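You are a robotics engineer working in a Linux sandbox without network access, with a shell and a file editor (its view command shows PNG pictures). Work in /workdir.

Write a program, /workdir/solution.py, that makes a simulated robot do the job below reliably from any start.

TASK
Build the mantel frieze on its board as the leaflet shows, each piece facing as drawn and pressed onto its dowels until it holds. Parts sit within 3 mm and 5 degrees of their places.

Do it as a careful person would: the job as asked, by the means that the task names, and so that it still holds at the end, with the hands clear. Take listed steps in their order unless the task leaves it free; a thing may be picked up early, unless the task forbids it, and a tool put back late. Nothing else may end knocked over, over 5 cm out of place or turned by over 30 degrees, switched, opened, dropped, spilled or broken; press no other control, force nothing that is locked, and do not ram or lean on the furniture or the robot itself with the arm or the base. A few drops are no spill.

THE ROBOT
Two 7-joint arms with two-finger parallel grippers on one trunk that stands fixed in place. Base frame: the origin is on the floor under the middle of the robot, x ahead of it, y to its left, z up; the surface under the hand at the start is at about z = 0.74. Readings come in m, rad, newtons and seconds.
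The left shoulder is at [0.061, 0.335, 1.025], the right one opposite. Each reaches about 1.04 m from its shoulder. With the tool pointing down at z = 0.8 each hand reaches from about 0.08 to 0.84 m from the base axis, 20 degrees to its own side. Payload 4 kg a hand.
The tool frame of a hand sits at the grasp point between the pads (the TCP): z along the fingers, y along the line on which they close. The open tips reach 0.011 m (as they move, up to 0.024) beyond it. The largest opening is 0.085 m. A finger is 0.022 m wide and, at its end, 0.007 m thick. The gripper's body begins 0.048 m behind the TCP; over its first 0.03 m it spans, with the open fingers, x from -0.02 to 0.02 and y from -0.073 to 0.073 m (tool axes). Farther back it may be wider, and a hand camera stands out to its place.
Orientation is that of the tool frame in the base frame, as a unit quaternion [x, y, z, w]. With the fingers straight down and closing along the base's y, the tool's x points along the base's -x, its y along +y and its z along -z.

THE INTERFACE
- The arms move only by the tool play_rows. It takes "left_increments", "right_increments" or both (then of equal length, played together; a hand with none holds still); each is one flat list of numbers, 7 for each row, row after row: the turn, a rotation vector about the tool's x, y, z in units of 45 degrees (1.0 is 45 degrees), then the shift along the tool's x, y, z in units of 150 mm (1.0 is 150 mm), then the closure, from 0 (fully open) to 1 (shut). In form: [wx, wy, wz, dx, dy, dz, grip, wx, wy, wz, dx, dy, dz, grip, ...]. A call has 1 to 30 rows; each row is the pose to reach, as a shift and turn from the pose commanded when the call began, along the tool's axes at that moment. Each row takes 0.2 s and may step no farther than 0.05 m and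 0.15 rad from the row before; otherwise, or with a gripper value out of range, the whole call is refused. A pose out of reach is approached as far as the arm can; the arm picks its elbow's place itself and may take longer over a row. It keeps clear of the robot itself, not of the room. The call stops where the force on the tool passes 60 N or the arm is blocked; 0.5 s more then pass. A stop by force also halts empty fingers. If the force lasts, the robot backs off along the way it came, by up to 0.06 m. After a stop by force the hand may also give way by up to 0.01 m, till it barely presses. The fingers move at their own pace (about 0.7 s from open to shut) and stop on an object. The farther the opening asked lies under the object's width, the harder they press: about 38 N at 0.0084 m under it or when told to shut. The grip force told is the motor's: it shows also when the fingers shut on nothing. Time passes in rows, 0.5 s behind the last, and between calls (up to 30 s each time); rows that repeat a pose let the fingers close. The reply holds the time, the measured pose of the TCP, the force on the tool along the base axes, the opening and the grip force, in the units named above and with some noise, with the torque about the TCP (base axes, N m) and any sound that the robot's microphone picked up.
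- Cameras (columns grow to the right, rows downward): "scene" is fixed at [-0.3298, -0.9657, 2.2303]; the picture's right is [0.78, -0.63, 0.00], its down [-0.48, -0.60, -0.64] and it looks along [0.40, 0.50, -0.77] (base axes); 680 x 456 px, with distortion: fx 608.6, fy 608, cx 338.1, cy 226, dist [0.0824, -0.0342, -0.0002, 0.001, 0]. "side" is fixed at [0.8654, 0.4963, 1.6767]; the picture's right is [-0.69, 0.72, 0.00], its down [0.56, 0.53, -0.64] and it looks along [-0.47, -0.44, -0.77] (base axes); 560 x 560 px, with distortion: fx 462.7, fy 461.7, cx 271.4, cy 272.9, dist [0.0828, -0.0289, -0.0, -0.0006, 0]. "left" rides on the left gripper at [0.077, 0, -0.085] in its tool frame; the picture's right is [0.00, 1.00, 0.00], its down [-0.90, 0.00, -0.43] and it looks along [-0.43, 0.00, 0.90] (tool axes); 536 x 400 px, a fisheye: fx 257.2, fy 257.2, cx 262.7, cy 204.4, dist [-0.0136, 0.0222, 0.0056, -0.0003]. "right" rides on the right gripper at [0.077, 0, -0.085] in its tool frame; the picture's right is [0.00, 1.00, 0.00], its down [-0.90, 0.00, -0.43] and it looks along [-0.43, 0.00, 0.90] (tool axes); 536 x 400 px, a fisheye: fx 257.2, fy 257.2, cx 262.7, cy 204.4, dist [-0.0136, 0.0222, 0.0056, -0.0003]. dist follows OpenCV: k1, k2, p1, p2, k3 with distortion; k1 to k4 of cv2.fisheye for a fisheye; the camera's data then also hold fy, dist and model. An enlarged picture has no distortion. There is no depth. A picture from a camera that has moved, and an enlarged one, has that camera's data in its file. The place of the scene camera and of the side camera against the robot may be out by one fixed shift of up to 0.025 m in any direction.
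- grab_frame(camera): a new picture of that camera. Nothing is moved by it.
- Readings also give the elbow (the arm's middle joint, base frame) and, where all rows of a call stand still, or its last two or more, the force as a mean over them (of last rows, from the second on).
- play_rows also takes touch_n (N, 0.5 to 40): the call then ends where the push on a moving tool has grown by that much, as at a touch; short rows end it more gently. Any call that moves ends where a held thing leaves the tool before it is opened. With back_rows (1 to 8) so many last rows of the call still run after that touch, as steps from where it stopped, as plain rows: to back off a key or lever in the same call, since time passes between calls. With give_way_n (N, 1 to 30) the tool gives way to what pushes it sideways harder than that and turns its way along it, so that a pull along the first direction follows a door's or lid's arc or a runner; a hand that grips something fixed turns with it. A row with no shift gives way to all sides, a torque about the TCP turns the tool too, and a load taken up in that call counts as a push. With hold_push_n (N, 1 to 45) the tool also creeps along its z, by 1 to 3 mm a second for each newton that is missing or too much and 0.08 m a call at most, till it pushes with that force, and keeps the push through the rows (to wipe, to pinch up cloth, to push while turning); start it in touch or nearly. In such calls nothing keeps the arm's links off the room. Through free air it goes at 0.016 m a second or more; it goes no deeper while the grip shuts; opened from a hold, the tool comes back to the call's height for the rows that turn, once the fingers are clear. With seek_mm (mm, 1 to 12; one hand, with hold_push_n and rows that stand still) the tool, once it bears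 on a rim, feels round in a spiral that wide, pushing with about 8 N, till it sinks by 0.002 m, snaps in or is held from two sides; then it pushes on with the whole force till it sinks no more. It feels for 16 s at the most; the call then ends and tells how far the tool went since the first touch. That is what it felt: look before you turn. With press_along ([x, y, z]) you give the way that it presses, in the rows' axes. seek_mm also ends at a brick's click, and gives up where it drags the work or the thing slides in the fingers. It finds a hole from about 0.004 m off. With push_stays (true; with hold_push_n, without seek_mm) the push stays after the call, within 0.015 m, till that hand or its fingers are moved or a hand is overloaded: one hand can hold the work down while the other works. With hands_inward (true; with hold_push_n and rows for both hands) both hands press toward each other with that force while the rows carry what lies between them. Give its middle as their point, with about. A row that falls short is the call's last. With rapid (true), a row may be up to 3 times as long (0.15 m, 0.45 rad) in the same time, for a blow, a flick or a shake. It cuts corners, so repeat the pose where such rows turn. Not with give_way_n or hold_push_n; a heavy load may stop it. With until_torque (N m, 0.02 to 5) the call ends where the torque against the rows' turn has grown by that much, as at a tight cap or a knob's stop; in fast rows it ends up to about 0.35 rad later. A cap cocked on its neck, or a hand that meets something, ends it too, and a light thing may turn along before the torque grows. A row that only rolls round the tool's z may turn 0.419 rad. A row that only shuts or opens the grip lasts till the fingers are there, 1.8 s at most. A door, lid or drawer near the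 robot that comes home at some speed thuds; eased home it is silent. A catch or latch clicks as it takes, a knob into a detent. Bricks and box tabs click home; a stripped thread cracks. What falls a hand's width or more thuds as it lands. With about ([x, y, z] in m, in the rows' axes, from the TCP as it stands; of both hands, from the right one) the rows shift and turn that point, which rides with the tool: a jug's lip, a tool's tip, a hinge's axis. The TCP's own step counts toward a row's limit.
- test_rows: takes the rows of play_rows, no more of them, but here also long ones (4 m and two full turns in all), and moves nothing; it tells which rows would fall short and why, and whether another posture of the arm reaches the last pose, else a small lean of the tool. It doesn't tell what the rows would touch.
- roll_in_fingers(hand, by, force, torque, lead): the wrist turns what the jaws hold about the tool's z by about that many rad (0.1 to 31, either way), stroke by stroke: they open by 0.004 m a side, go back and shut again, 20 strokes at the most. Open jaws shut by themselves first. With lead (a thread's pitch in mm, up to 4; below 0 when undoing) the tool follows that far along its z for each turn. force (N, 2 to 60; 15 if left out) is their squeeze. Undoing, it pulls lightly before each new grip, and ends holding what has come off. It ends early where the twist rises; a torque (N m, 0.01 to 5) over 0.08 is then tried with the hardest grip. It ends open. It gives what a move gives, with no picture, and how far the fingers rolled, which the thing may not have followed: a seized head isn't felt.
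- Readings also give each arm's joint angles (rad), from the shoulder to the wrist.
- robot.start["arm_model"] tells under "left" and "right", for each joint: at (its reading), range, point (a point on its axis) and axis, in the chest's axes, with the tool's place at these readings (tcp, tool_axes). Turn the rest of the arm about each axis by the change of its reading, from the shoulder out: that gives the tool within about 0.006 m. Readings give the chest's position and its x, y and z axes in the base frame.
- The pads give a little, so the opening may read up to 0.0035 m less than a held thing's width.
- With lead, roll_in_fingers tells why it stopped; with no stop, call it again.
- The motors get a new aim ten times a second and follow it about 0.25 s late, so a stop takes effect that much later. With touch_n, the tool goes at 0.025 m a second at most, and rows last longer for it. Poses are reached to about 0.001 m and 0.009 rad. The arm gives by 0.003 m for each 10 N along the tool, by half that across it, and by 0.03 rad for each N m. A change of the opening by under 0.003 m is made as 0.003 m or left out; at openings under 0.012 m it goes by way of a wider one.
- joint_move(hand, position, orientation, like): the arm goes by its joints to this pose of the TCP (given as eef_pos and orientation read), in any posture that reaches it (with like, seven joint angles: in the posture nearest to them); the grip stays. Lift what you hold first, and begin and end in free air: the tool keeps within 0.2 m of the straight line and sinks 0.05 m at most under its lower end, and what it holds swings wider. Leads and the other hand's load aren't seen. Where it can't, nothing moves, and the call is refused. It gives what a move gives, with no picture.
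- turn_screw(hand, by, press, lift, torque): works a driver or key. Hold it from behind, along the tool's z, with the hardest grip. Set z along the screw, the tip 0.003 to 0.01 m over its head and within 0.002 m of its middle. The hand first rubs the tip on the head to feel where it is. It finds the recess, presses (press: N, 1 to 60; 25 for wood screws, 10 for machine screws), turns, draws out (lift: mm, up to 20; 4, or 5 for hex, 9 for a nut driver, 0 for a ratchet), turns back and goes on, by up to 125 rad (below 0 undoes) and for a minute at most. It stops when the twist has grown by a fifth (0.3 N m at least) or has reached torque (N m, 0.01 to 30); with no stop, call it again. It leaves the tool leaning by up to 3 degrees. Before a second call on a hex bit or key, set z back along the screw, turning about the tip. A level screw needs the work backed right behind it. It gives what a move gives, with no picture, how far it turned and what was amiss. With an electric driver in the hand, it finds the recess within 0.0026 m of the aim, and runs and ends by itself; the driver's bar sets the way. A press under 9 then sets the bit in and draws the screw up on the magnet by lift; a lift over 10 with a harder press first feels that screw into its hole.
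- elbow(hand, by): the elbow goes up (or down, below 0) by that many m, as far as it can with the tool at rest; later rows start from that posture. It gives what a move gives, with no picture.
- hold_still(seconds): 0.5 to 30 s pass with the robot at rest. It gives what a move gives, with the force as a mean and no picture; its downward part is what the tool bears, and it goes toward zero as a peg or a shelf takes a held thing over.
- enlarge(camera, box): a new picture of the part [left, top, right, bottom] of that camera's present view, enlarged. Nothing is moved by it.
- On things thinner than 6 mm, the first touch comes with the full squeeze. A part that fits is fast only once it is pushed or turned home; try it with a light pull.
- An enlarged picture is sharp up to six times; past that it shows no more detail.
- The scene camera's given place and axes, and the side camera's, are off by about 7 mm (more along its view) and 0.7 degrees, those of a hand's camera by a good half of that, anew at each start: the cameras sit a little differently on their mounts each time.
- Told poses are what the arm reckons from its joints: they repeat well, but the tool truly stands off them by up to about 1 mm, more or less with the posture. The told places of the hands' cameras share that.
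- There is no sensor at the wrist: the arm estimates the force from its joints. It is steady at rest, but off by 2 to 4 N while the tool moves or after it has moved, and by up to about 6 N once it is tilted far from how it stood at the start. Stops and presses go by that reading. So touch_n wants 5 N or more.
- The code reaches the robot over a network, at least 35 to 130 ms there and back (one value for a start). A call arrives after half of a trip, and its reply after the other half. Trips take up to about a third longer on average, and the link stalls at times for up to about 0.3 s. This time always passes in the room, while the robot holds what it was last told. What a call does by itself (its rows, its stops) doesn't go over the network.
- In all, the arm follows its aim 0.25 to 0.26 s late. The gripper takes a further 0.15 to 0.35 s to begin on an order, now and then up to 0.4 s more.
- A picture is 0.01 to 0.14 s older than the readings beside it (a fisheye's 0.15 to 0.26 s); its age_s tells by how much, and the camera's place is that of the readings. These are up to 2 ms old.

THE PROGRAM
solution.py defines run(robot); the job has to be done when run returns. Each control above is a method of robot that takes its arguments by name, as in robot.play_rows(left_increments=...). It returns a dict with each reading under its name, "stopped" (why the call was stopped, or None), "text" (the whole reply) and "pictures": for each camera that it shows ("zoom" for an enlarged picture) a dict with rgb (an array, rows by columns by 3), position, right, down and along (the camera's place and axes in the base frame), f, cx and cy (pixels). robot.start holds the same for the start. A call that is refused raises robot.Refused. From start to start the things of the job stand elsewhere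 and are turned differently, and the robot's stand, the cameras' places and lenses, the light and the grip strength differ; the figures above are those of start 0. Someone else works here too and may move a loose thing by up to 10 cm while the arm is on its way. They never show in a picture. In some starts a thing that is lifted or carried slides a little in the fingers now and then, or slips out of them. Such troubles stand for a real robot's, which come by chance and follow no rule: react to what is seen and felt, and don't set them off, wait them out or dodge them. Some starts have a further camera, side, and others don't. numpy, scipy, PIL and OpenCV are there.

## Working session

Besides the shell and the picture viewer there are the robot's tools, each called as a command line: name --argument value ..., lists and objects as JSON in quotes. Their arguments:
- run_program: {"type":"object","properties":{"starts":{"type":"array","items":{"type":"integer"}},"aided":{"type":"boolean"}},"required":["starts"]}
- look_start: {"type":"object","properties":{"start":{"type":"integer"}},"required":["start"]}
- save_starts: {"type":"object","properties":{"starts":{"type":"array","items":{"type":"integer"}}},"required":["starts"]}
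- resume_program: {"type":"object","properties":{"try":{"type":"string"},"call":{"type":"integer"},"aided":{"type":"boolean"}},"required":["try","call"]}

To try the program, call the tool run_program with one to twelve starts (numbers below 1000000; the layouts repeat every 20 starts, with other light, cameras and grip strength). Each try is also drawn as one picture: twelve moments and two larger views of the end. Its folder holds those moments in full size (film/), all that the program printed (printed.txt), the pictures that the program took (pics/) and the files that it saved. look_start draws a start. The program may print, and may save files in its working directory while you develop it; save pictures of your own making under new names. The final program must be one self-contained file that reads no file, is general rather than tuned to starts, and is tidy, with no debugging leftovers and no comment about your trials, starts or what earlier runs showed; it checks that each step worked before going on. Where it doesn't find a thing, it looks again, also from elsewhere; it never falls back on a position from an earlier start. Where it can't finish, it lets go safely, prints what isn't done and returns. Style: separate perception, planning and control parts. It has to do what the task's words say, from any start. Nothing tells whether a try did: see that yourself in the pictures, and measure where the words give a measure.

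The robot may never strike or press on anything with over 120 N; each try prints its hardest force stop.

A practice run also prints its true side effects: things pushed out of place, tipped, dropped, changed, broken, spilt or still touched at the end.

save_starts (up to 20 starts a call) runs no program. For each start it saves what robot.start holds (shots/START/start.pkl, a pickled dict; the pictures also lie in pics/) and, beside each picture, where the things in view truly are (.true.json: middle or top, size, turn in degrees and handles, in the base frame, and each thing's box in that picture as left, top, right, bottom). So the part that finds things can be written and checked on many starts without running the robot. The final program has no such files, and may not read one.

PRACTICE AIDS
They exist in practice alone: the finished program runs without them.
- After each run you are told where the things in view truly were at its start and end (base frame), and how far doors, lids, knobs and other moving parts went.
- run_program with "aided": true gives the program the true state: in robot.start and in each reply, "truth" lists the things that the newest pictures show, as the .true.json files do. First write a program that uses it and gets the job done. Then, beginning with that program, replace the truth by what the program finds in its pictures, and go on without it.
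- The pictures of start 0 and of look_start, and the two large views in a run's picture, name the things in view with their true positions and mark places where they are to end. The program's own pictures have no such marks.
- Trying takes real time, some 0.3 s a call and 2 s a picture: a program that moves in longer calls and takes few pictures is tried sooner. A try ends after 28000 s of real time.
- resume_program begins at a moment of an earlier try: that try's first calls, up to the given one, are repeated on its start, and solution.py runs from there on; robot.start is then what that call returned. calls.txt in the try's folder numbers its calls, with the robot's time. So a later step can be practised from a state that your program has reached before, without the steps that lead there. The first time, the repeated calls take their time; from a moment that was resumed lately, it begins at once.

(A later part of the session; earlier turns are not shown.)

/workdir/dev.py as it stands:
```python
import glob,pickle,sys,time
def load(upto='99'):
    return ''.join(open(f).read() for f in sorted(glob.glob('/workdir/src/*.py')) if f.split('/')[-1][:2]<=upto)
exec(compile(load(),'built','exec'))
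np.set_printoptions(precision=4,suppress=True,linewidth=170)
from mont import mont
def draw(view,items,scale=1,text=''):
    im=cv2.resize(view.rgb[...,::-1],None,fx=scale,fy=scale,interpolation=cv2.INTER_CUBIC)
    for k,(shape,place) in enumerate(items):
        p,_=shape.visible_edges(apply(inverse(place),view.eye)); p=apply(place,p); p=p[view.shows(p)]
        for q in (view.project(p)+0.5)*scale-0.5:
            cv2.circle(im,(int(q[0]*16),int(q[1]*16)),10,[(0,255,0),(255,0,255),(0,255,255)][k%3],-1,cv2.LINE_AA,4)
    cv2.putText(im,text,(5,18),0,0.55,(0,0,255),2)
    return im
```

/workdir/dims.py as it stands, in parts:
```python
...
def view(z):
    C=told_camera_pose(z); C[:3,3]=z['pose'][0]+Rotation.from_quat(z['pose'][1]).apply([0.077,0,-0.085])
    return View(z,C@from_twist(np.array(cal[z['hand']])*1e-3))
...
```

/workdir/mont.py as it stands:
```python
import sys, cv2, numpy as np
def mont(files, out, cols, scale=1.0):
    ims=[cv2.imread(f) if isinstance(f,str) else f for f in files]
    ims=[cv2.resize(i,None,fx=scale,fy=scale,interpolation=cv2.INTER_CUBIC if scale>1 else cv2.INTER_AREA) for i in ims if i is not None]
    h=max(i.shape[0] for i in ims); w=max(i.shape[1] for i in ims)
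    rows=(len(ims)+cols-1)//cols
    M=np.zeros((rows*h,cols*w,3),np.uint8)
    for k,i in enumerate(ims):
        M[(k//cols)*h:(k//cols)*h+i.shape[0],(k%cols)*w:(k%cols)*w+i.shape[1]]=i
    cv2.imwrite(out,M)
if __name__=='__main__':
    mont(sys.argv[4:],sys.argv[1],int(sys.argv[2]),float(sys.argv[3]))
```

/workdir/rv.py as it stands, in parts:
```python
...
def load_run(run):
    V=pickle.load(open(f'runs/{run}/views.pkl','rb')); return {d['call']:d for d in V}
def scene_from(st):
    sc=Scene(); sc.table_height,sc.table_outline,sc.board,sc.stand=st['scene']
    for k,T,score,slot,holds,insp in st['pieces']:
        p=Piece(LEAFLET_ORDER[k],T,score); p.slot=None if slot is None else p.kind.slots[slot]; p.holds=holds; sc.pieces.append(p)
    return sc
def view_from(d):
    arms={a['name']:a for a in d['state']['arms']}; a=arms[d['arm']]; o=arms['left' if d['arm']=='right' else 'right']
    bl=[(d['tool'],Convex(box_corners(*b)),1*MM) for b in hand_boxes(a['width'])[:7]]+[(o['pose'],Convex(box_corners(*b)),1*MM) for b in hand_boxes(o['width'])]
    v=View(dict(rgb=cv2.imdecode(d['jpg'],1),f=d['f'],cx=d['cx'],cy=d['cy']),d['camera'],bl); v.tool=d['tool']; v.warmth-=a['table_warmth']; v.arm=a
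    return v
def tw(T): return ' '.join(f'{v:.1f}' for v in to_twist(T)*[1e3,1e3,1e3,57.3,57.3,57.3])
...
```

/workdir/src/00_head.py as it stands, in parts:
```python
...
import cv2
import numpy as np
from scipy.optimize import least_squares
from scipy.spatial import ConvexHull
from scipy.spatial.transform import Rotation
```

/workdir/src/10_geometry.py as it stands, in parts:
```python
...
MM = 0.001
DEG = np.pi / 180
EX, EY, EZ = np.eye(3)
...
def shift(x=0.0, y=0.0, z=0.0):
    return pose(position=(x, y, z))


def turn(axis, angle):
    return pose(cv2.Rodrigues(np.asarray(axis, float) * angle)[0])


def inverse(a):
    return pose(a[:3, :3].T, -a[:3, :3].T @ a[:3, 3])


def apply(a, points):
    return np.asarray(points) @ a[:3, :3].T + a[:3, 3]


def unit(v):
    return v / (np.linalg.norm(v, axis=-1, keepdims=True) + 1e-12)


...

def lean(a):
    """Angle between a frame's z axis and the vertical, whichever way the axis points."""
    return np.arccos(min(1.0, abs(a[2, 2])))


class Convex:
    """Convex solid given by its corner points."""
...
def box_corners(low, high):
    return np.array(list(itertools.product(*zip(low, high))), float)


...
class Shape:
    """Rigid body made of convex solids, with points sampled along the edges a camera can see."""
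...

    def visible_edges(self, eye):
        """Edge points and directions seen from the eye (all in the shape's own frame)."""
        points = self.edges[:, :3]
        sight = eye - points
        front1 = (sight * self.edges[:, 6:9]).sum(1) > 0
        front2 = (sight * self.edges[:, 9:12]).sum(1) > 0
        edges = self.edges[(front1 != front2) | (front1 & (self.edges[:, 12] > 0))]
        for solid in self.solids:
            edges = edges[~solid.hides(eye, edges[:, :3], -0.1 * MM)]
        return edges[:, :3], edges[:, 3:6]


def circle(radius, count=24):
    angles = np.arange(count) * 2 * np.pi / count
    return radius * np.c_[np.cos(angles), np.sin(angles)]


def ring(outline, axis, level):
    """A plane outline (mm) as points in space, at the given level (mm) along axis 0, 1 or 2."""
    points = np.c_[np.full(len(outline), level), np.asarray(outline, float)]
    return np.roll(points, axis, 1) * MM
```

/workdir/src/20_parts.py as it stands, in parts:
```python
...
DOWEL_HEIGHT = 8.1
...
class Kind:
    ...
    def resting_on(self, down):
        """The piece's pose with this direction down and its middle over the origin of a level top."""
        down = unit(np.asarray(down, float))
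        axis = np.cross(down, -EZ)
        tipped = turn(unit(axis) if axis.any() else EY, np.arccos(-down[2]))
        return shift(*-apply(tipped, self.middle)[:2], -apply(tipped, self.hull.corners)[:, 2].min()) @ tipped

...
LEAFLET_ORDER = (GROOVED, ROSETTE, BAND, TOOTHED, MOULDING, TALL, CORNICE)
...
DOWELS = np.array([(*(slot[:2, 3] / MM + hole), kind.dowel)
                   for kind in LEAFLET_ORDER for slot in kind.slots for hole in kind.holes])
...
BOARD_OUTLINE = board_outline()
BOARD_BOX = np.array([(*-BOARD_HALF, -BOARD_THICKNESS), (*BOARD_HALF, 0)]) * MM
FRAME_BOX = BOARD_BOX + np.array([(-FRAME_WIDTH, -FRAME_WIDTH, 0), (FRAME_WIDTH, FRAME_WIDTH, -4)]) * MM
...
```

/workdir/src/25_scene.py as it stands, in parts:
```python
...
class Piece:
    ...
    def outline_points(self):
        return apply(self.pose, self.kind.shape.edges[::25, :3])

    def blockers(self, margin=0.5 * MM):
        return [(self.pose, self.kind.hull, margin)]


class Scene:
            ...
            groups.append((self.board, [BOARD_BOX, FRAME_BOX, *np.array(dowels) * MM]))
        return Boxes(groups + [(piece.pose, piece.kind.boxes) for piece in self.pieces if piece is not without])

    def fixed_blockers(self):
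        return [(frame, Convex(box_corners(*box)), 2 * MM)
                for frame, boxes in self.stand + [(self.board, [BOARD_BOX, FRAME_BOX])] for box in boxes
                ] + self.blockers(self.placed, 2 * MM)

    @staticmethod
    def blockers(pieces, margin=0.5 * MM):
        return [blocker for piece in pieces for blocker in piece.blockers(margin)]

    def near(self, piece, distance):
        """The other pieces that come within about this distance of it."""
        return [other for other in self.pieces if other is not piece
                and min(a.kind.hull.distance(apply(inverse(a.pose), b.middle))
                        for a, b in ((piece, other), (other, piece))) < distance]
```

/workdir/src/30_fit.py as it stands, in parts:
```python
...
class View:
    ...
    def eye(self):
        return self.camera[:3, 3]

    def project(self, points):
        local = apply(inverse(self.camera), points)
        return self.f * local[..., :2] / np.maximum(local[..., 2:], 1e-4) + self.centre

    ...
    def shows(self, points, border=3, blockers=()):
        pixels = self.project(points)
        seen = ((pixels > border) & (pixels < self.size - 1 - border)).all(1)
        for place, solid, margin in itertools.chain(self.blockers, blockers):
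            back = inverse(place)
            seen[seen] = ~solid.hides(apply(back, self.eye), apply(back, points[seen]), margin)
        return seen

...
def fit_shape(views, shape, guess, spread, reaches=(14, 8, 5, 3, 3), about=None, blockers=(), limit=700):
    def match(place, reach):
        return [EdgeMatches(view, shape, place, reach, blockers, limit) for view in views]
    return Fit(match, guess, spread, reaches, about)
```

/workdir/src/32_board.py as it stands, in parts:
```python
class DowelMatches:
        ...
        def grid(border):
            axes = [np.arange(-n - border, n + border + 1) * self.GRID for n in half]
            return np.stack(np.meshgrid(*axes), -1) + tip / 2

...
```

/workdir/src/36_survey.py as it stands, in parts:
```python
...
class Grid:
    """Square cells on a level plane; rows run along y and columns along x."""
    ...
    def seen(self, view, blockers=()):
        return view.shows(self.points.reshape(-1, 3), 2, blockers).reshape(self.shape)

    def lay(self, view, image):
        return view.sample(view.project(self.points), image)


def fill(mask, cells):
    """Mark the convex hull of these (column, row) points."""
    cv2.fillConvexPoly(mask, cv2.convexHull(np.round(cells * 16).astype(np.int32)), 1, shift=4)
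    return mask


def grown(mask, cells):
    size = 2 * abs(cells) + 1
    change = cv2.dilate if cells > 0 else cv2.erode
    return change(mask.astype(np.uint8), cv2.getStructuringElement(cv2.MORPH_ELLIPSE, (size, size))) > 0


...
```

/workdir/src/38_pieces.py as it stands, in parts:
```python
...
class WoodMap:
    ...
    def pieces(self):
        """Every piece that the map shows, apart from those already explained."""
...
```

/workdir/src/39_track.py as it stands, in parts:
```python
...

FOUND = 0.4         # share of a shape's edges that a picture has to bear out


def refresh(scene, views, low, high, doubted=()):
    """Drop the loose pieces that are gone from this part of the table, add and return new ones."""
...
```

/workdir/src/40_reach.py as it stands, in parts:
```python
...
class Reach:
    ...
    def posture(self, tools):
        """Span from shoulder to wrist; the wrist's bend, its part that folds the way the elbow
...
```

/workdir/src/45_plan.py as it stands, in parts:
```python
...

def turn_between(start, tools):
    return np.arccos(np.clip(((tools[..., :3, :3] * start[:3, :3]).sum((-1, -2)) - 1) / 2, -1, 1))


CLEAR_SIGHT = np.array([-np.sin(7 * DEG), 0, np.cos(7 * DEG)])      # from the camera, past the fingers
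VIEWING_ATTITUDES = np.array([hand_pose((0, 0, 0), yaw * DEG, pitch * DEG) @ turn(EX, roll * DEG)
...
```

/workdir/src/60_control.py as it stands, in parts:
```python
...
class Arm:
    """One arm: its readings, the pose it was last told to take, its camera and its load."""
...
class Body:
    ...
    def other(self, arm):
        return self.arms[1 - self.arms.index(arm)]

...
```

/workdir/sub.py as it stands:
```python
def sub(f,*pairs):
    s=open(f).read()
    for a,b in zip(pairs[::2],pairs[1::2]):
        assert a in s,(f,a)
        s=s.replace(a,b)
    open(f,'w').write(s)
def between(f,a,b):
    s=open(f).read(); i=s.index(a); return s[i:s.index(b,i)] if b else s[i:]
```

```bash
cd /workdir; grep -v '^ *$' runs/019_start5/printed.txt | cut -c1-800; python3 - <<'E'
import pickle
s=pickle.load(open('/workdir/shots/0/start.pkl','rb'))
for k in('left','right'): print(s['arm_model'][k]['range'])
E
```

```text
[231 442s 132] ok (0.3, 0.365, 0.74) (0, 0, -1) 0.2 [0.3211 0.4247 0.853 ] [0.3284 0.6604 0.6006 2.0054] [-0.19   0.319  0.323  2.264 -0.295  0.679  2.576]
[232 445s 133] ok (0.3, 0.365, 0.74) (0, 0, -1) 0.33 [0.3207 0.4247 0.9836] [0.3999 1.1363 0.9043 2.0872] [-0.133  0.058  0.347  2.03  -0.126  1.145  2.37 ]
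[233 448s 134] ok (0.3, 0.365, 0.74) (0, 0.3, -1) 0.2 [0.3439 0.3881 0.8601] [0.3515 0.8279 0.6517 1.6608] [0.159 0.344 0.269 2.194 0.087 0.728 2.121]
[234 450s 135] ok (0.3, 0.365, 0.74) (0, 0.3, -1) 0.33 [0.352  0.3581 0.986 ] [0.4248 1.2535 0.9059 1.7649] [0.236 0.129 0.227 1.948 0.11  1.199 2.033]
[235 453s 136] ok (0.3, 0.365, 0.74) (0, -0.3, -1) 0.2 [0.346  0.4332 0.8402] [0.3855 0.8156 0.7278 2.8517] [-0.738  0.511 -0.208  2.059 -0.188  0.836  3.023]
[236 456s 136] ok (0.3, 0.365, 0.74) (0, -0.3, -1) 0.33 [0.3461 0.4651 0.9663] [0.453  1.2506 0.9481 2.8611] [-0.97   0.339 -0.415  1.822 -0.108  1.262  2.937]
[237 459s 137] ok (0.28, 0.28, 0.74) (0, 0, -1) 0.2 [0.3368 0.3069 0.8532] [0.3379 0.7041 0.6301 2.3111] [-0.379  0.379 -0.492  2.217  0.166  0.695  2.391]
[238 462s 138] ok (0.28, 0.28, 0.74) (0, 0, -1) 0.33 [0.337  0.3064 0.9832] [0.408  1.1685 0.9142 2.386 ] [-0.503  0.115 -0.562  1.983 -0.005  1.161  2.559]
[239 465s 139] ok (0.28, 0.28, 0.74) (0, 0.3, -1) 0.2 [0.3282 0.2913 0.8598] [0.3402 0.819  0.6536 1.5901] [-0.086  0.363 -0.466  2.213  0.398  0.785  1.674]
[240 467s 140] ok (0.28, 0.28, 0.74) (0, 0.3, -1) 0.33 [0.3281 0.2596 0.9863] [0.417  1.2589 0.9125 1.6814] [-0.119  0.14  -0.559  1.958  0.192  1.222  1.827]
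[241 470s 140] ok (0.28, 0.28, 0.74) (0, -0.3, -1) 0.2 [0.3264 0.3487 0.8403] [0.3308 0.664  0.6128 2.7145] [-0.784  0.473 -0.511  2.232 -0.106  0.672  2.723]
[242 473s 141] ok (0.28, 0.28, 0.74) (0, -0.3, -1) 0.33 [0.3266 0.3795 0.9662] [0.4005 1.1487 0.9074 2.7026] [-0.951  0.213 -0.555  2.002 -0.176  1.171  2.813]
[243 476s 142] ok (0.2, 0.3, 0.74) (0, 0, -1) 0.2 [0.2799 0.3165 0.8407] [0.3277 0.7916 0.7004 2.6514] [-0.492  0.468 -0.597  2.246  0.22   0.799  2.609]
[244 479s 143] ok (0.2, 0.3, 0.74) (0, 0, -1) 0.33 [0.2622 0.3113 0.9835] [0.3581 1.1868 0.9214 2.6043] [-0.719 -0.089 -0.679  2.147 -0.087  1.185  2.965]
[245 482s 144] ok (0.2, 0.3, 0.74) (0, 0.3, -1) 0.2 [0.2712 0.2712 0.8446] [0.3339 0.9173 0.7149 1.9274] [ 0.126  0.464 -0.494  2.236  0.445  0.904  1.937]
[246 485s 144] ok (0.2, 0.3, 0.74) (0, 0.3, -1) 0.33 [0.2816 0.2292 0.9671] [0.4164 1.3556 0.9386 2.0208] [ 0.105  0.26  -0.602  1.962  0.25   1.335  2.08 ]
[250 500s 149] ok (0.2, 0.3, 0.74) (0, -0.3, -1) 0.2 [0.2796 0.3364 0.8358] [ 0.3351  0.8046  0.7195 -2.901 ] [ 0.101  0.525  0.616  2.25  -0.56   0.984 -2.241]
[251 503s 149] ok (0.2, 0.3, 0.74) (0, -0.3, -1) 0.33 [0.2613 0.3802 0.9704] [ 0.3663  1.2015  0.9283 -2.7128] [ 0.122  0.07   0.761  2.15  -0.265  1.264 -2.395]
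[254 516s 153] ok (0.25, 0.45, 0.74) (0, 0, -1) 0.2 [0.307  0.4768 0.8544] [0.3502 0.7625 0.6583 2.8122] [-0.726  0.368 -0.239  2.175  0.124  0.735  3.019]
[255 519s 154] ok (0.25, 0.45, 0.74) (0, 0, -1) 0.33 [0.2984 0.4901 0.9834] [0.4169 1.1976 0.9205 2.748 ] [-0.874  0.129 -0.283  1.951  0.009  1.185  2.944]
[256 522s 155] ok (0.25, 0.45, 0.74) (0, 0.3, -1) 0.2 [0.2932 0.4736 0.8602] [0.3213 0.7667 0.5877 1.8918] [-0.503  0.297 -0.168  2.272  0.346  0.682  2.15 ]
[257 524s 155] ok (0.25, 0.45, 0.74) (0, 0.3, -1) 0.33 [0.3015 0.4429 0.9854] [0.3918 1.2114 0.882  2.0211] [-0.485  0.047 -0.237  2.042  0.187  1.152  2.253]
[258 528s 156] ok (0.25, 0.45, 0.74) (0, -0.3, -1) 0.2 [0.2549 0.5472 0.8256] [0.4092 0.9422 0.8086 2.5804] [-1.077  0.613  0.002  1.977 -0.265  0.988  2.841]
[259 531s 157] ok (0.25, 0.45, 0.74) (0, -0.3, -1) 0.33 [0.2557 0.5921 0.9474] [0.4853 1.3686 0.979  2.5652] [-1.108  0.463  0.016  1.71  -0.204  1.403  2.77 ]
[259 531s 157] END 6 hold; []
[[-3.05433, 3.05433], [-2.19911, 2.19911], [-3.05433, 3.05433], [0.03491, 2.53073], [-3.05433, 3.05433], [-2.04204, 2.04204], [-3.05433, 3.05433]]
[[-3.05433, 3.05433], [-2.19911, 2.19911], [-3.05433, 3.05433], [0.03491, 2.53073], [-3.05433, 3.05433], [-2.04204, 2.04204], [-3.05433, 3.05433]]
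```

```bash
cd /workdir; python3 - <<'E'
from rv import *
R=load_run('018_start5'); st=pickle.load(open('runs/018_start5/start.pkl','rb')); arms=[Arm(n,st) for n in('left','right')]
for c in R:
    if 250<c<286:
        d=R[c]; a=d['state']['arms'][0]
        print(c,d['arm'],a['pose'][:3,3],a['pose'][:3,2],a['joints'],np.array(arms[0].reach.posture(a['pose'])))
R=load_run('018_start2')
for c in list(R)[-3:]:
    d=R[c]; a=d['state']['arms'][1]
    print(c,d['arm'],a['pose'][:3,3],a['pose'][:3,2],a['joints'],np.array(arms[1].reach.posture(a['pose'])))
E
```

```text
252 right [0.32   0.5804 1.0202] [ 0.004 -0.004 -1.   ] [ 1.379 -0.302  1.937  1.799  0.293  1.244  0.478] [0.47   1.2299 0.9253 0.5555]
255 left [0.3622 0.4755 1.0502] [ 0.1714  0.004  -0.9852] [ 1.229  0.202  2.025  1.922 -0.325  1.201  0.895] [0.4368 1.1323 0.8991 0.3138]
257 left [0.6849 0.4755 1.0419] [ 0.31   -0.0017 -0.9507] [ 0.216  0.752  1.093  1.117 -0.86   1.372  0.723] [0.6302 1.155  0.9011 0.1439]
259 left [0.6848 0.1353 1.0426] [ 0.31    0.0003 -0.9507] [ 0.829  0.822  1.189  1.04  -0.785  1.368  0.108] [ 0.6462  1.2317  0.8787 -0.5085]
261 left [0.3626 0.1358 1.0505] [ 0.1734 -0.0022 -0.9849] [ 1.988  0.429  1.841  1.857 -0.41   1.246 -0.054] [ 0.4593  1.193   0.8821 -0.9219]
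264 right [0.3192 0.5803 1.0209] [-0.002  0.002 -1.   ] [ 1.819 -0.169  2.564  1.789  0.101  1.213  0.716] [0.4701 1.2339 0.9251 0.5448]
266 right [0.3197 0.5801 1.0209] [-0.002  0.002 -1.   ] [ 1.82  -0.169  2.564  1.787  0.101  1.213  0.714] [0.4702 1.234  0.9251 0.5435]
268 right [0.3198 0.58   1.0209] [-0.002  0.002 -1.   ] [ 1.82  -0.169  2.562  1.787  0.101  1.213  0.712] [0.4702 1.234  0.9251 0.5431]
270 right [0.3197 0.58   1.021 ] [-0.002  0.002 -1.   ] [ 1.819 -0.169  2.562  1.789  0.101  1.213  0.714] [0.4703 1.2343 0.9252 0.5433]
274 left [0.2936 0.2188 0.8601] [-0.0303  0.1213 -0.9922] [ 3.044 -0.332  2.438  2.311  0.457  0.723 -2.789] [ 0.3213  0.7493  0.6165 -2.8453]
278 left [0.3318 0.2284 0.9446] [-0.1196  0.4336 -0.8932] [ 3.046 -0.511  2.157  1.929  0.593  1.438 -2.998] [ 0.4385  1.3648  0.8865 -2.8302]
280 left [0.3409 0.3797 0.9868] [-0.0888 -0.1616 -0.9829] [ 1.897 -0.166  2.15   1.984  0.003  1.192 -2.103] [ 0.4186  1.1929  0.9286 -2.2218]
284 right [0.3196 0.5804 1.02  ] [ 0.006 -0.002 -1.   ] [ 1.288 -0.485  1.637  1.803  0.497  1.33   0.232] [0.469  1.2259 0.9239 0.5556]
325 right [0.4838 0.1302 0.8207] [ 0.1773  0.0035 -0.9841] [-1.822 -1.103 -2.065  1.237 -0.899  1.145  2.833] [0.6028 0.9627 0.7315 1.9694]
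328 right [0.4824 0.1294 0.7926] [ 0.1753  0.0047 -0.9845] [-1.824 -1.134 -2.091  1.265 -0.925  1.093  2.866] [0.5974 0.905  0.6938 1.9598]
331 right [0.4844 0.13   0.7834] [ 0.1773  0.0058 -0.9841] [-1.822 -1.161 -2.077  1.26  -0.955  1.093  2.868] [0.5974 0.8882 0.6816 1.944 ]
```

```bash
cd /workdir; python3 - <<'E'
from rv import *
import matplotlib; matplotlib.use('Agg')
E
python3 - <<'E'
from rv import *
for run in ('018_start4','018_start2','018_start6'):
    R=load_run(run); print(run)
    for i in (0,1):
        last=None; out=[]
        for c in R:
            q=R[c]['state']['arms'][i]['joints']
            if last is None or np.abs(q-last)[:3].max()>0.7: out.append(f'{c}:{q[0]:.1f},{q[1]:.1f},{q[2]:.1f}'); last=q
        print('  ',i,' '.join(out))
E
```

```text
018_start4
   0 5:-1.3,-0.1,-0.6 7:-0.7,0.6,-0.7 9:0.1,0.6,-0.6 14:-0.6,0.2,0.2 36:0.3,0.7,-0.2 47:-0.6,0.8,-0.9 51:0.3,0.6,0.5 59:-0.2,0.9,-0.8 80:0.2,0.8,0.8 91:0.1,1.0,-0.8 112:0.1,0.6,0.8 115:-0.7,0.5,-0.1 122:0.3,1.1,-0.9 173:0.3,0.8,0.4 225:-0.8,0.2,-0.0 266:0.5,0.6,-0.5 275:0.8,0.8,0.3 304:-0.5,0.2,0.3 435:1.0,0.6,0.2 489:-0.5,0.2,0.3 493:1.3,1.1,0.0 500:0.6,1.4,-0.8 508:-1.7,0.6,-1.6 560:0.9,1.2,-0.9 567:-0.2,1.2,-1.3 595:-1.7,0.4,-1.2 600:0.7,1.3,-1.1 615:-1.7,0.4,-1.2 696:-1.5,-0.6,-1.7 698:-3.1,-1.0,-1.9 700:-1.8,-1.3,-1.5
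   1 5:-1.0,0.2,-0.2 18:0.2,0.6,-0.3 27:-0.1,1.0,-1.1 36:-1.4,0.2,-0.7 225:0.9,1.2,-0.8 232:-0.1,1.0,-1.0 261:-0.4,0.7,-0.2 266:-1.2,0.2,-0.5 275:-0.3,0.5,-0.5 304:-1.0,0.5,-0.7 313:0.6,1.2,-0.9 335:0.1,0.6,0.6 339:-1.0,0.6,-0.7 346:0.3,1.1,-0.9 366:-0.4,1.1,-1.0 369:-0.1,0.8,-0.2 376:0.0,1.0,-1.0 399:0.1,0.9,0.1 407:-0.3,1.0,-1.2 430:-0.5,0.7,-0.2 489:0.3,0.3,-0.1 493:-0.7,0.2,0.1 516:0.5,0.9,0.2 549:-0.8,0.9,-0.7 560:-0.8,0.2,-0.1 623:0.3,0.8,0.1 651:-1.3,1.3,-0.8 660:0.1,0.8,0.6
018_start2
   0 5:-0.5,-0.1,0.1 9:0.4,0.6,0.0 14:-0.1,0.2,0.8 36:0.8,0.7,0.4 41:0.3,0.8,-0.3 104:0.4,1.1,0.9 122:0.6,1.1,-0.3 144:0.1,1.2,0.9 154:0.9,1.2,-0.2 176:0.0,1.1,-0.3 180:0.5,1.0,0.7 210:-0.2,0.2,0.6 247:1.0,1.1,0.8 270:0.1,0.2,1.0 278:1.1,0.7,0.1 287:1.1,1.0,0.9 316:0.1,0.2,1.0
   1 5:-0.9,0.2,-0.2 18:0.2,0.6,-0.3 25:-0.5,0.9,-0.9 36:-1.3,0.2,-0.6 210:0.7,1.1,-0.8 237:-1.4,0.2,-0.8 270:-1.0,-0.7,-1.4 273:-3.1,-1.1,-1.7 325:-1.8,-1.1,-2.1
018_start6
   0 5:-0.7,-0.1,-0.1 9:0.3,0.6,-0.1 14:-0.2,0.2,0.7 38:0.4,1.0,0.3 180:-0.3,0.7,-0.4 217:0.3,0.9,0.4 289:-0.4,0.2,0.5 320:0.7,0.4,-0.2 322:-0.7,0.7,-0.3
   1 5:-0.4,0.2,0.5 18:0.5,0.6,0.3 38:-0.5,0.2,0.3 185:0.9,1.2,-0.2 214:-0.6,0.2,0.2 289:0.2,0.4,-0.1 297:0.1,1.2,-0.6 320:-0.9,0.2,-0.2Traceback (most recent call last):
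  File "<stdin>", line 2, in <module>
ModuleNotFoundError: No module named 'matplotlib'
```

```bash
cd /workdir; cp -r src src_bak1; cat > src/38z_fallen.py <<'E'
# ======================================================================================
# Perception, part 5: a piece that has fallen, and may lie on anything at any angle
# ======================================================================================

FOUND = 0.4         # share of a shape's edges that a picture has to bear out


class EdgeMap:
    """The edges of one picture that the known scene does not explain, laid onto a level plane."""

    CELL = 1.5 * MM
    DIRECTIONS = 8
    CHANCE = 0.2        # what a wrong guess scores

    def __init__(self, view, scene, centre, radius):
        self.view = view
        self.grid, fine = (Grid(centre[:2] - radius, centre[:2] + radius, cell, centre[2])
                           for cell in (self.CELL, self.CELL / 3))
        colours = fine.lay(view, view.smooth)
        dy, dx = np.gradient(colours, axis=(0, 1))
        contrast = 2 * np.sqrt((dx ** 2 + dy ** 2).sum(2)) / (np.linalg.norm(colours, axis=2) + 60)
        across = 0.5 * np.arctan2(2 * (dx * dy).sum(2), (dx ** 2 - dy ** 2).sum(2))
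        wood = grown(fine.lay(view, view.warmth) > 0.36, 2)
        fresh = fine.seen(view, scene.stand_blockers()) & (fine.lay(view, self._known(view, scene)) < 0.5)
        self.edges = (np.clip((contrast - 0.03) / 0.07, 0, 1) * (wood & fresh)).astype(np.float32)[::3, ::3]
        strength, layers = np.clip((contrast - 0.03) / 0.07, 0, 1) * wood, []
        for angle in np.arange(self.DIRECTIONS) * np.pi / self.DIRECTIONS:
            layer = np.where(fresh, strength * np.sin(across - angle) ** 8, self.CHANCE).astype(np.float32)
            layer = cv2.GaussianBlur(cv2.dilate(layer, np.ones((4, 4), np.uint8)), (0, 0), 1.5)
            layers.append(layer[::3, ::3] - self.CHANCE)
        self.layers = np.array(layers)

    @staticmethod
    def _known(view, scene):
        """Marks the pixels near the edges of the board, its dowels and the known pieces."""
        mask = np.zeros(view.warmth.shape, np.uint8)
        bodies = [(piece.kind.shape, piece.pose) for piece in scene.pieces] + [(BOARD_OUTLINE, scene.board)]
        for shape, place in bodies:
            points = apply(place, shape.visible_edges(apply(inverse(place), view.eye))[0])
            column, row = view.project(points[view.shows(points, 1)]).round().astype(int).T
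            mask[row, column] = 1
        for x, y, radius in DOWELS:
            points = apply(scene.board, np.vstack([ring(circle(radius, 8) + (x, y), 2, z) for z in (0, DOWEL_HEIGHT)]))
            if view.shows(points, 0, scene.blockers(scene.placed)).any():
                fill(mask, view.project(points))
        return grown(mask, 3).astype(np.float32)

    def _cells(self, points):
        rays = points - self.view.eye
        level = self.view.eye + rays * (self.grid.height - self.view.eye[2]) / rays[..., 2:]
        return (level[..., :2] - self.grid.low) / self.CELL

    def scores(self, shape, place, heights, slack):
        """How well the edges suit the shape, raised by each height and moved by up to slack cells."""
        points, directions = shape.visible_edges(apply(inverse(place), self.view.eye))
        cells = self._cells(apply(place, points))
        run = self._cells(apply(place, points + directions * MM)) - cells
        layer = np.round(np.arctan2(run[:, 1], run[:, 0]) / np.pi * self.DIRECTIONS).astype(int) % self.DIRECTIONS
        parallax = np.round(self._cells(place[:3, 3] + np.outer(heights, EZ)) - self._cells(place[:3, 3])).astype(int)
        reach = slack + np.abs(parallax).max()
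        column, row = np.clip(cells.round().astype(int) - reach, 0, len(self.edges) - 2 * reach - 1).T
        total = sliding_window_view(self.layers, (2 * reach + 1,) * 2, (1, 2))[layer, row, column].sum(0)
        column, row = (parallax + reach - slack).T
        return sliding_window_view(total, (2 * slack + 1,) * 2)[row, column] / np.sqrt(len(points) + 1)


def tumbled_attitudes(kind, outward):
    """Every way that a piece may lie, as (pose, point to go by).  A strip is told by its outer end."""
    steps = np.arange(200)
    z, angles = 1 - (2 * steps + 1) / 200, steps * np.pi * (3 - np.sqrt(5)) % (2 * np.pi)
    downs = np.c_[np.sqrt(1 - z ** 2) * np.cos(angles), np.sqrt(1 - z ** 2) * np.sin(angles), z]
    downs = [*downs[angles < 2 * np.pi / len(kind.symmetries)], -EZ, EZ]
    yaws = np.arange(0, 360, 12) * DEG
    if kind.is_long:
        downs = [turn(EY, roll * DEG)[:3, 2] for roll in range(0, 360, 10)]
        yaws = np.arctan2(outward[1], outward[0]) + np.add.outer([90, -90], np.arange(-24, 25, 4)).ravel() * DEG
    for down, yaw in itertools.product(downs, yaws):
        attitude = turn(EZ, yaw) @ tipped_onto(down)
        yield attitude, kind.middle + kind.is_long * 0.19 * np.sign(attitude[:3, 1] @ outward) * EY


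def is_possible(scene, piece):
    """Whether the piece keeps out of the table, the board and the other pieces."""
    points = np.vstack([piece.outline_points(), piece.middle])
    solids = [(other.pose, solid) for other in scene.near(piece, 0.08) for solid in other.kind.shape.solids]
    solids.append((scene.board, Convex(box_corners(*BOARD_BOX))))
    return (points[:, 2].min() > scene.table_height - 2 * MM
            and all(solid.distance(apply(inverse(place), points)).min() > -2.5 * MM for place, solid in solids))


def fit_freely(scene, views, piece, error, about):
    """Fit a piece that need not lie level; its turns are taken about the given point."""
    scale = min(np.linalg.norm(view.eye - about) / view.f for view in views)
    reach = int(np.clip(1.3 * error / scale, 4, 26))
    return fit_shape(views, piece.kind.shape, piece.pose, [error] * 3 + [error / 0.025] * 3,
                     [r for r in (reach, reach, 2 * reach // 3, reach // 3) if r > 3] + [3, 3], shift(*about),
                     scene.blockers(scene.near(piece, 0.08)), 400)


def search_window(scene, maps, kind, centre, outward, slack):
    """The best fit of a piece of this kind whose point to go by lies near the centre, or None."""
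    heights, shapes, guesses = np.arange(-20, 41, 4) * MM, {}, []
    for attitude, point in tumbled_attitudes(kind, outward):
        shape = shapes.get(point[1]) or shapes.setdefault(point[1], kind.shape.thinned(point, 0.05, 260))
        place = shift(*centre) @ attitude @ shift(*-point)
        total = sum(each.scores(shape, shift(*centre) @ attitude, heights, slack) for each in maps)
        level, row, column = np.unravel_index(total.argmax(), total.shape)
        move = np.array([(column - slack) * EdgeMap.CELL, (row - slack) * EdgeMap.CELL, heights[level]])
        guesses.append((total.max(), shift(*move) @ place, centre + move))
    guesses.sort(key=lambda guess: -guess[0])
    best = None
    for _ in range(25):
        _, place, point = guesses[0]
        guesses = [guess for guess in guesses if turn_between(place, guess[1]) > 20 * DEG] or guesses
        fit = fit_freely(scene, [each.view for each in maps], Piece(kind, place), 4 * MM, point)
        if is_possible(scene, Piece(kind, fit.pose)) and (best is None or fit.evidence > best.evidence):
            best = fit
    return best


def find_fallen(scene, views, kind, point, outward=EY):
    """A piece of this kind, in any pose near the point (for a strip: its outer end), or None."""
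    centre = np.r_[point[:2], scene.table_height + 0.025]
    maps = [EdgeMap(view, scene, centre, 0.24) for view in views]
    places = maps[0].grid.points
    distance = np.linalg.norm(places - centre, axis=2)
    busy = cv2.GaussianBlur(sum(each.edges for each in maps), (0, 0), 10) * (distance < 0.14)
    for _ in range(1 if kind.is_long else 3):
        spot = centre if kind.is_long else places.reshape(-1, 3)[busy.argmax()]
        fit = search_window(scene, maps, kind, spot, outward, 45 if kind.is_long else 20)
        if fit and fit.support > FOUND:
            return Piece(kind, fit.pose, fit.evidence)
        busy[np.linalg.norm(places - spot, axis=2) < 0.04] = 0
    return None


E
python3 - <<'E'
from sub import *
sub('src/00_head.py',"import numpy as np\n","import numpy as np\nfrom numpy.lib.stride_tricks import sliding_window_view\n")
sub('src/39_track.py',"""FOUND = 0.4         # share of a shape's edges that a picture has to bear out


""","","part 5","part 6")
sub('src/10_geometry.py',"""def lean(a):
    \"\"\"Angle between a frame's z axis and the vertical, whichever way the axis points.\"\"\"
    return np.arccos(min(1.0, abs(a[2, 2])))
""","""def turn_between(start, poses):
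    return np.arccos(np.clip(((poses[..., :3, :3] * start[:3, :3]).sum((-1, -2)) - 1) / 2, -1, 1))


def tipped_onto(down):
    \"\"\"The least turn that makes this direction point down.\"\"\"
    down = unit(np.asarray(down, float))
    axis = np.cross(down, -EZ)
    return turn(unit(axis) if np.linalg.norm(axis) > 1e-6 else EY, np.arccos(-down[2]))
""",
"""    def visible_edges(self, eye):""","""    def thinned(self, point, radius, count):
        \"\"\"A copy with only about so many edge points, all near a point that becomes its origin.\"\"\"
        shape = Shape()
        shape.solids = [Convex(solid.corners - point) for solid in self.solids]
        edges = self.edges[np.linalg.norm(self.edges[:, :3] - point, axis=1) < radius]
        clear = (edges[:, 12] > 0) | (np.arange(len(edges)) % 2 == 0)
        shape.edges = edges[::max(1, (edges[:, 12] > 0).sum() // count)] - np.r_[point, np.zeros(10)]
        return shape

    def visible_edges(self, eye):""")
sub('src/10_geometry.py',"        clear = (edges[:, 12] > 0) | (np.arange(len(edges)) % 2 == 0)\n","")
sub('src/45_plan.py',between('src/45_plan.py',"def turn_between","CLEAR_SIGHT = "),"")
sub('src/20_parts.py',"""        down = unit(np.asarray(down, float))
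        axis = np.cross(down, -EZ)
        tipped = turn(unit(axis) if axis.any() else EY, np.arccos(-down[2]))
""","        tipped = tipped_onto(down)\n")
sub('src/25_scene.py',between('src/25_scene.py',"    def fixed_blockers","    @staticmethod"),'''    def stand_blockers(self):
        return [(frame, Convex(box_corners(*box)), 2 * MM) for frame, boxes in self.stand for box in boxes]

    def fixed_blockers(self):
        board = [(self.board, Convex(box_corners(*box)), 2 * MM) for box in (BOARD_BOX, FRAME_BOX)]
        return board + self.stand_blockers() + self.blockers(self.placed, 2 * MM)

''')
E
grep -n "lean(" src/*.py
cat > t8.py <<'E'
from rv import *
import dev
run,calls,k,point=sys.argv[1],eval(sys.argv[2]),int(sys.argv[3]),np.array(eval(sys.argv[4]))
R=load_run(run); V=[view_from(R[c]) for c in calls]; sc=scene_from(R[calls[0]]['state']); kind=LEAFLET_ORDER[k]
print([ (len(k.shape.edges),int(k.shape.edges[:,12].sum())) for k in LEAFLET_ORDER])
t=time.time()
old=dev.fit_freely
def ff(*a):
    r=old(*a); print(f'{time.time()-t:.1f} {r.support:.2f} {r.evidence:.3f}',tw(r.pose),'from',tw(a[2].pose),is_possible(sc,Piece(kind,r.pose))); return r
dev.fit_freely=ff
p=find_fallen(sc,V,kind,point); print(time.time()-t,p and p.middle)
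ims=[draw(v,[(kind.shape,p.pose)] if p else []) for v in V]
for v in V:
    m=EdgeMap(v,sc,np.r_[point[:2],.765],0.2); ims.append(cv2.resize(cv2.cvtColor((255*(m.layers.max(0)+.2)).astype(np.uint8),cv2.COLOR_GRAY2BGR),(536,536)))
mont(ims,'v/a.png',len(V),1)
E
python3 t8.py 017_start1 "[57,59,61]" 0 "(0.58,0.31,0)"
```

```text
[(1015, 1015), (1659, 624), (2300, 2300), (1254, 486), (3748, 1242), (374, 374), (3876, 3876)]
16.3 0.74 0.515 584.1 338.3 748.8 -21.0 0.5 -0.3 from 583.1 338.0 749.3 -24.7 9.5 0.0 True
16.4 0.45 0.268 584.7 339.7 741.1 7.9 -0.1 0.2 from 584.5 340.0 740.4 0.0 0.0 0.0 False
16.5 0.73 0.509 583.8 338.3 748.7 -21.0 0.2 -0.3 from 586.2 338.7 745.1 -19.0 -11.7 0.0 True
16.6 0.45 0.269 584.7 339.7 741.1 8.2 -0.1 0.1 from 585.1 341.5 741.0 20.4 -4.0 0.0 False
16.8 0.58 0.372 584.3 338.3 748.8 0.0 32.8 176.7 from 585.9 337.8 749.4 -15.8 40.2 174.8 True
16.9 0.43 0.242 582.7 338.3 745.7 -1.6 7.2 -0.8 from 581.2 340.9 741.2 6.6 22.9 0.0 True
17.0 0.45 0.174 585.0 346.7 743.4 87.0 -0.1 4.3 from 584.1 347.0 748.6 87.4 -4.9 9.6 False
17.1 0.41 0.204 583.9 338.1 762.7 -49.3 -0.7 -0.8 from 584.9 337.9 763.5 -50.5 -3.3 0.0 True
17.2 0.37 0.185 585.3 338.3 745.4 7.9 -1.7 -179.3 from 586.8 340.1 740.5 -9.0 -0.6 179.8 True
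17.3 0.43 0.173 583.9 320.4 772.5 -89.5 -2.6 -2.3 from 584.6 321.0 776.2 -85.1 -1.2 0.0 True
17.4 0.63 0.169 584.3 340.8 762.3 0.0 -177.6 25.4 from 583.2 342.3 760.5 -1.7 167.0 -39.2 True
17.5 0.35 0.116 582.3 346.4 748.8 84.0 7.6 -6.6 from 584.7 346.9 751.9 82.7 7.0 -9.8 False
17.6 0.34 0.083 583.7 319.3 777.7 -4.7 133.2 121.0 from 585.0 319.5 777.7 -7.4 132.4 121.8 True
17.8 0.41 0.163 573.6 346.5 749.7 3.4 119.9 -133.6 from 572.4 347.0 748.2 1.8 -121.7 132.6 False
17.9 0.37 0.165 584.5 352.8 759.0 53.3 -3.1 1.3 from 585.2 352.8 759.9 53.2 -5.8 0.0 False
18.0 0.30 0.122 576.9 339.5 744.8 40.1 4.0 -173.3 from 579.3 339.7 742.3 -58.9 3.7 170.1 False
18.1 0.33 0.138 583.3 339.4 742.8 4.5 -9.4 177.9 from 582.0 340.3 740.8 26.9 -2.8 178.0 True
18.2 0.63 0.179 584.6 342.1 758.9 159.4 -0.6 1.3 from 586.0 343.5 764.5 155.1 2.9 -14.9 False
18.3 0.32 0.085 590.0 331.2 756.1 31.8 -100.3 106.9 from 589.4 332.0 756.6 29.0 -106.1 108.3 False
18.4 0.45 0.260 585.1 339.9 741.6 8.4 -1.7 0.5 from 590.7 341.6 741.2 11.2 -22.5 0.0 False
18.6 0.58 0.371 584.3 338.3 748.8 0.4 32.8 176.7 from 582.2 337.7 745.7 25.0 41.5 173.4 True
18.7 0.36 0.113 585.8 317.0 745.3 -38.4 112.0 99.5 from 584.5 318.1 746.1 -36.6 114.8 100.0 False
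18.8 0.36 0.105 585.6 351.8 741.6 105.6 -4.3 0.3 from 585.1 352.6 747.4 106.8 -8.3 0.0 False
18.8 0.58 0.138 584.0 340.9 763.6 165.7 -0.0 3.3 from 583.4 342.0 781.3 -173.0 1.5 -11.2 True
18.9 0.34 0.098 566.5 316.6 752.6 -91.1 32.5 25.5 from 567.5 318.0 757.6 -89.0 34.7 27.4 False
18.947053909301758 [0.5841 0.3414 0.7567]
```

View /workdir/v/a.png

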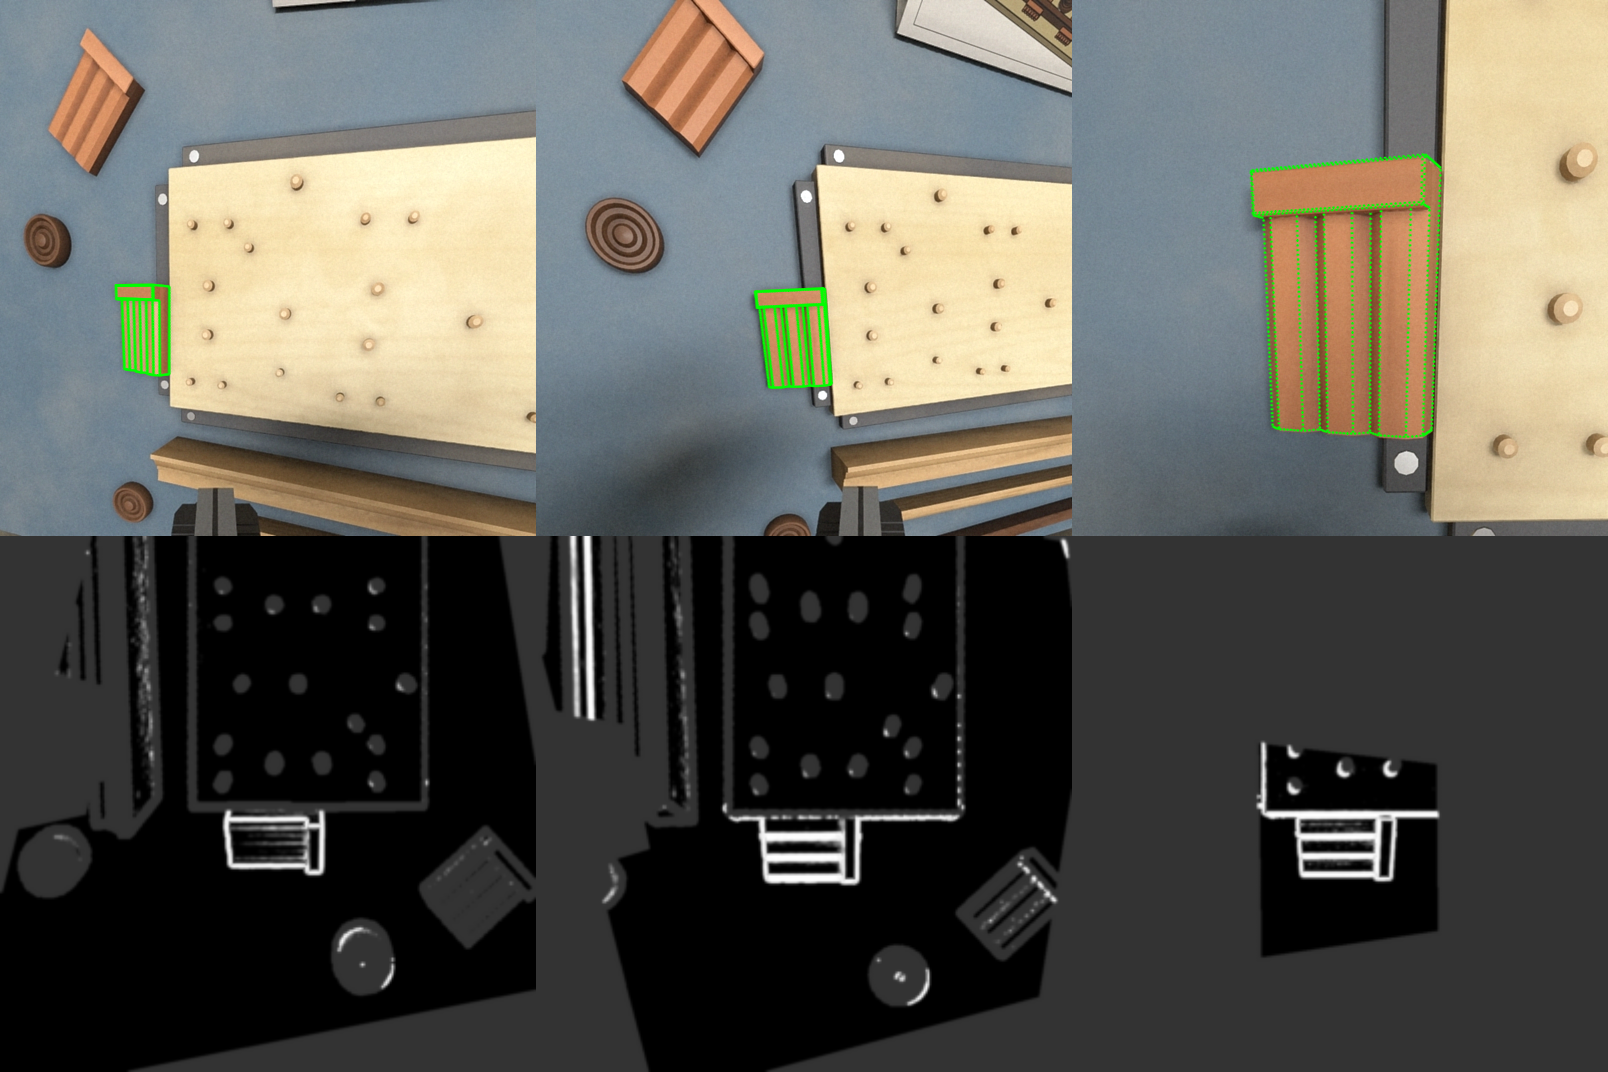

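```bash
cd /workdir; mv src/39_track.py src/39z_track.py; mv src/38z_fallen.py src/39_fallen.py; ls src; LC_ALL=C ls src; python3 - <<'E'
from dev import *
st=pickle.load(open('shots/0/start.pkl','rb')); a=Arm('left',st); print(a.reach.upper,a.reach.fore,a.reach.hand,a.reach.shoulder)
print(st.keys()); print(st['text'][-600:])
E
```

```text
00_head.py
10_geometry.py
20_parts.py
25_scene.py
30_fit.py
32_board.py
34_calibrate.py
36_survey.py
38_pieces.py
39_fallen.py
39z_track.py
40_reach.py
45_plan.py
60_control.py
70_job.py
00_head.py
10_geometry.py
20_parts.py
25_scene.py
30_fit.py
32_board.py
34_calibrate.py
36_survey.py
38_pieces.py
39_fallen.py
39z_track.py
40_reach.py
45_plan.py
60_control.py
70_job.py
0.420787904754477 0.3145266505043953 0.3095000323101774 [0.0609 0.3353 1.025 ]
dict_keys(['stopped', 'text', 'time', 'left_eef_pos', 'left_orientation', 'left_force', 'left_wrist_torque', 'left_gripper_width', 'left_finger_force', 'left_joint angles', 'left_elbow', 'right_eef_pos', 'right_orientation', 'right_force', 'right_wrist_torque', 'right_gripper_width', 'right_finger_force', 'right_joint angles', 'right_elbow', 'chest position', 'chest axes', 'pictures', 'arm_model'])
rist_torque: [0.0, 0.0, 0.0]
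left_gripper_width: 0.0853
left_finger_force: 0.1
left_joint angles: [0.122, 0.347, -0.534, 1.415, 0.176, 1.424, 2.485]
left_elbow: [0.2, 0.3189, 1.421]
right_eef_pos: [0.4562, -0.295, 1.0473]
right_orientation: [0.001, 1.0, -0.001, 0.0]
right_force: [0.0, 0.0, 0.0]
right_wrist_torque: [0.0, 0.0, 0.0]
right_gripper_width: 0.0853
right_finger_force: 0.0
right_joint angles: [-0.775, 0.637, -1.496, 1.569, 0.637, 1.529, 2.405]
right_elbow: [0.2272, -0.509, 1.367]
chest position: [0.0001, 0.0, 1.025]
chest axes: [[1.0, -0.0002, 0.0], [0.0002, 1.0, 0.0], [0.0, 0.0, 1.0]]
```

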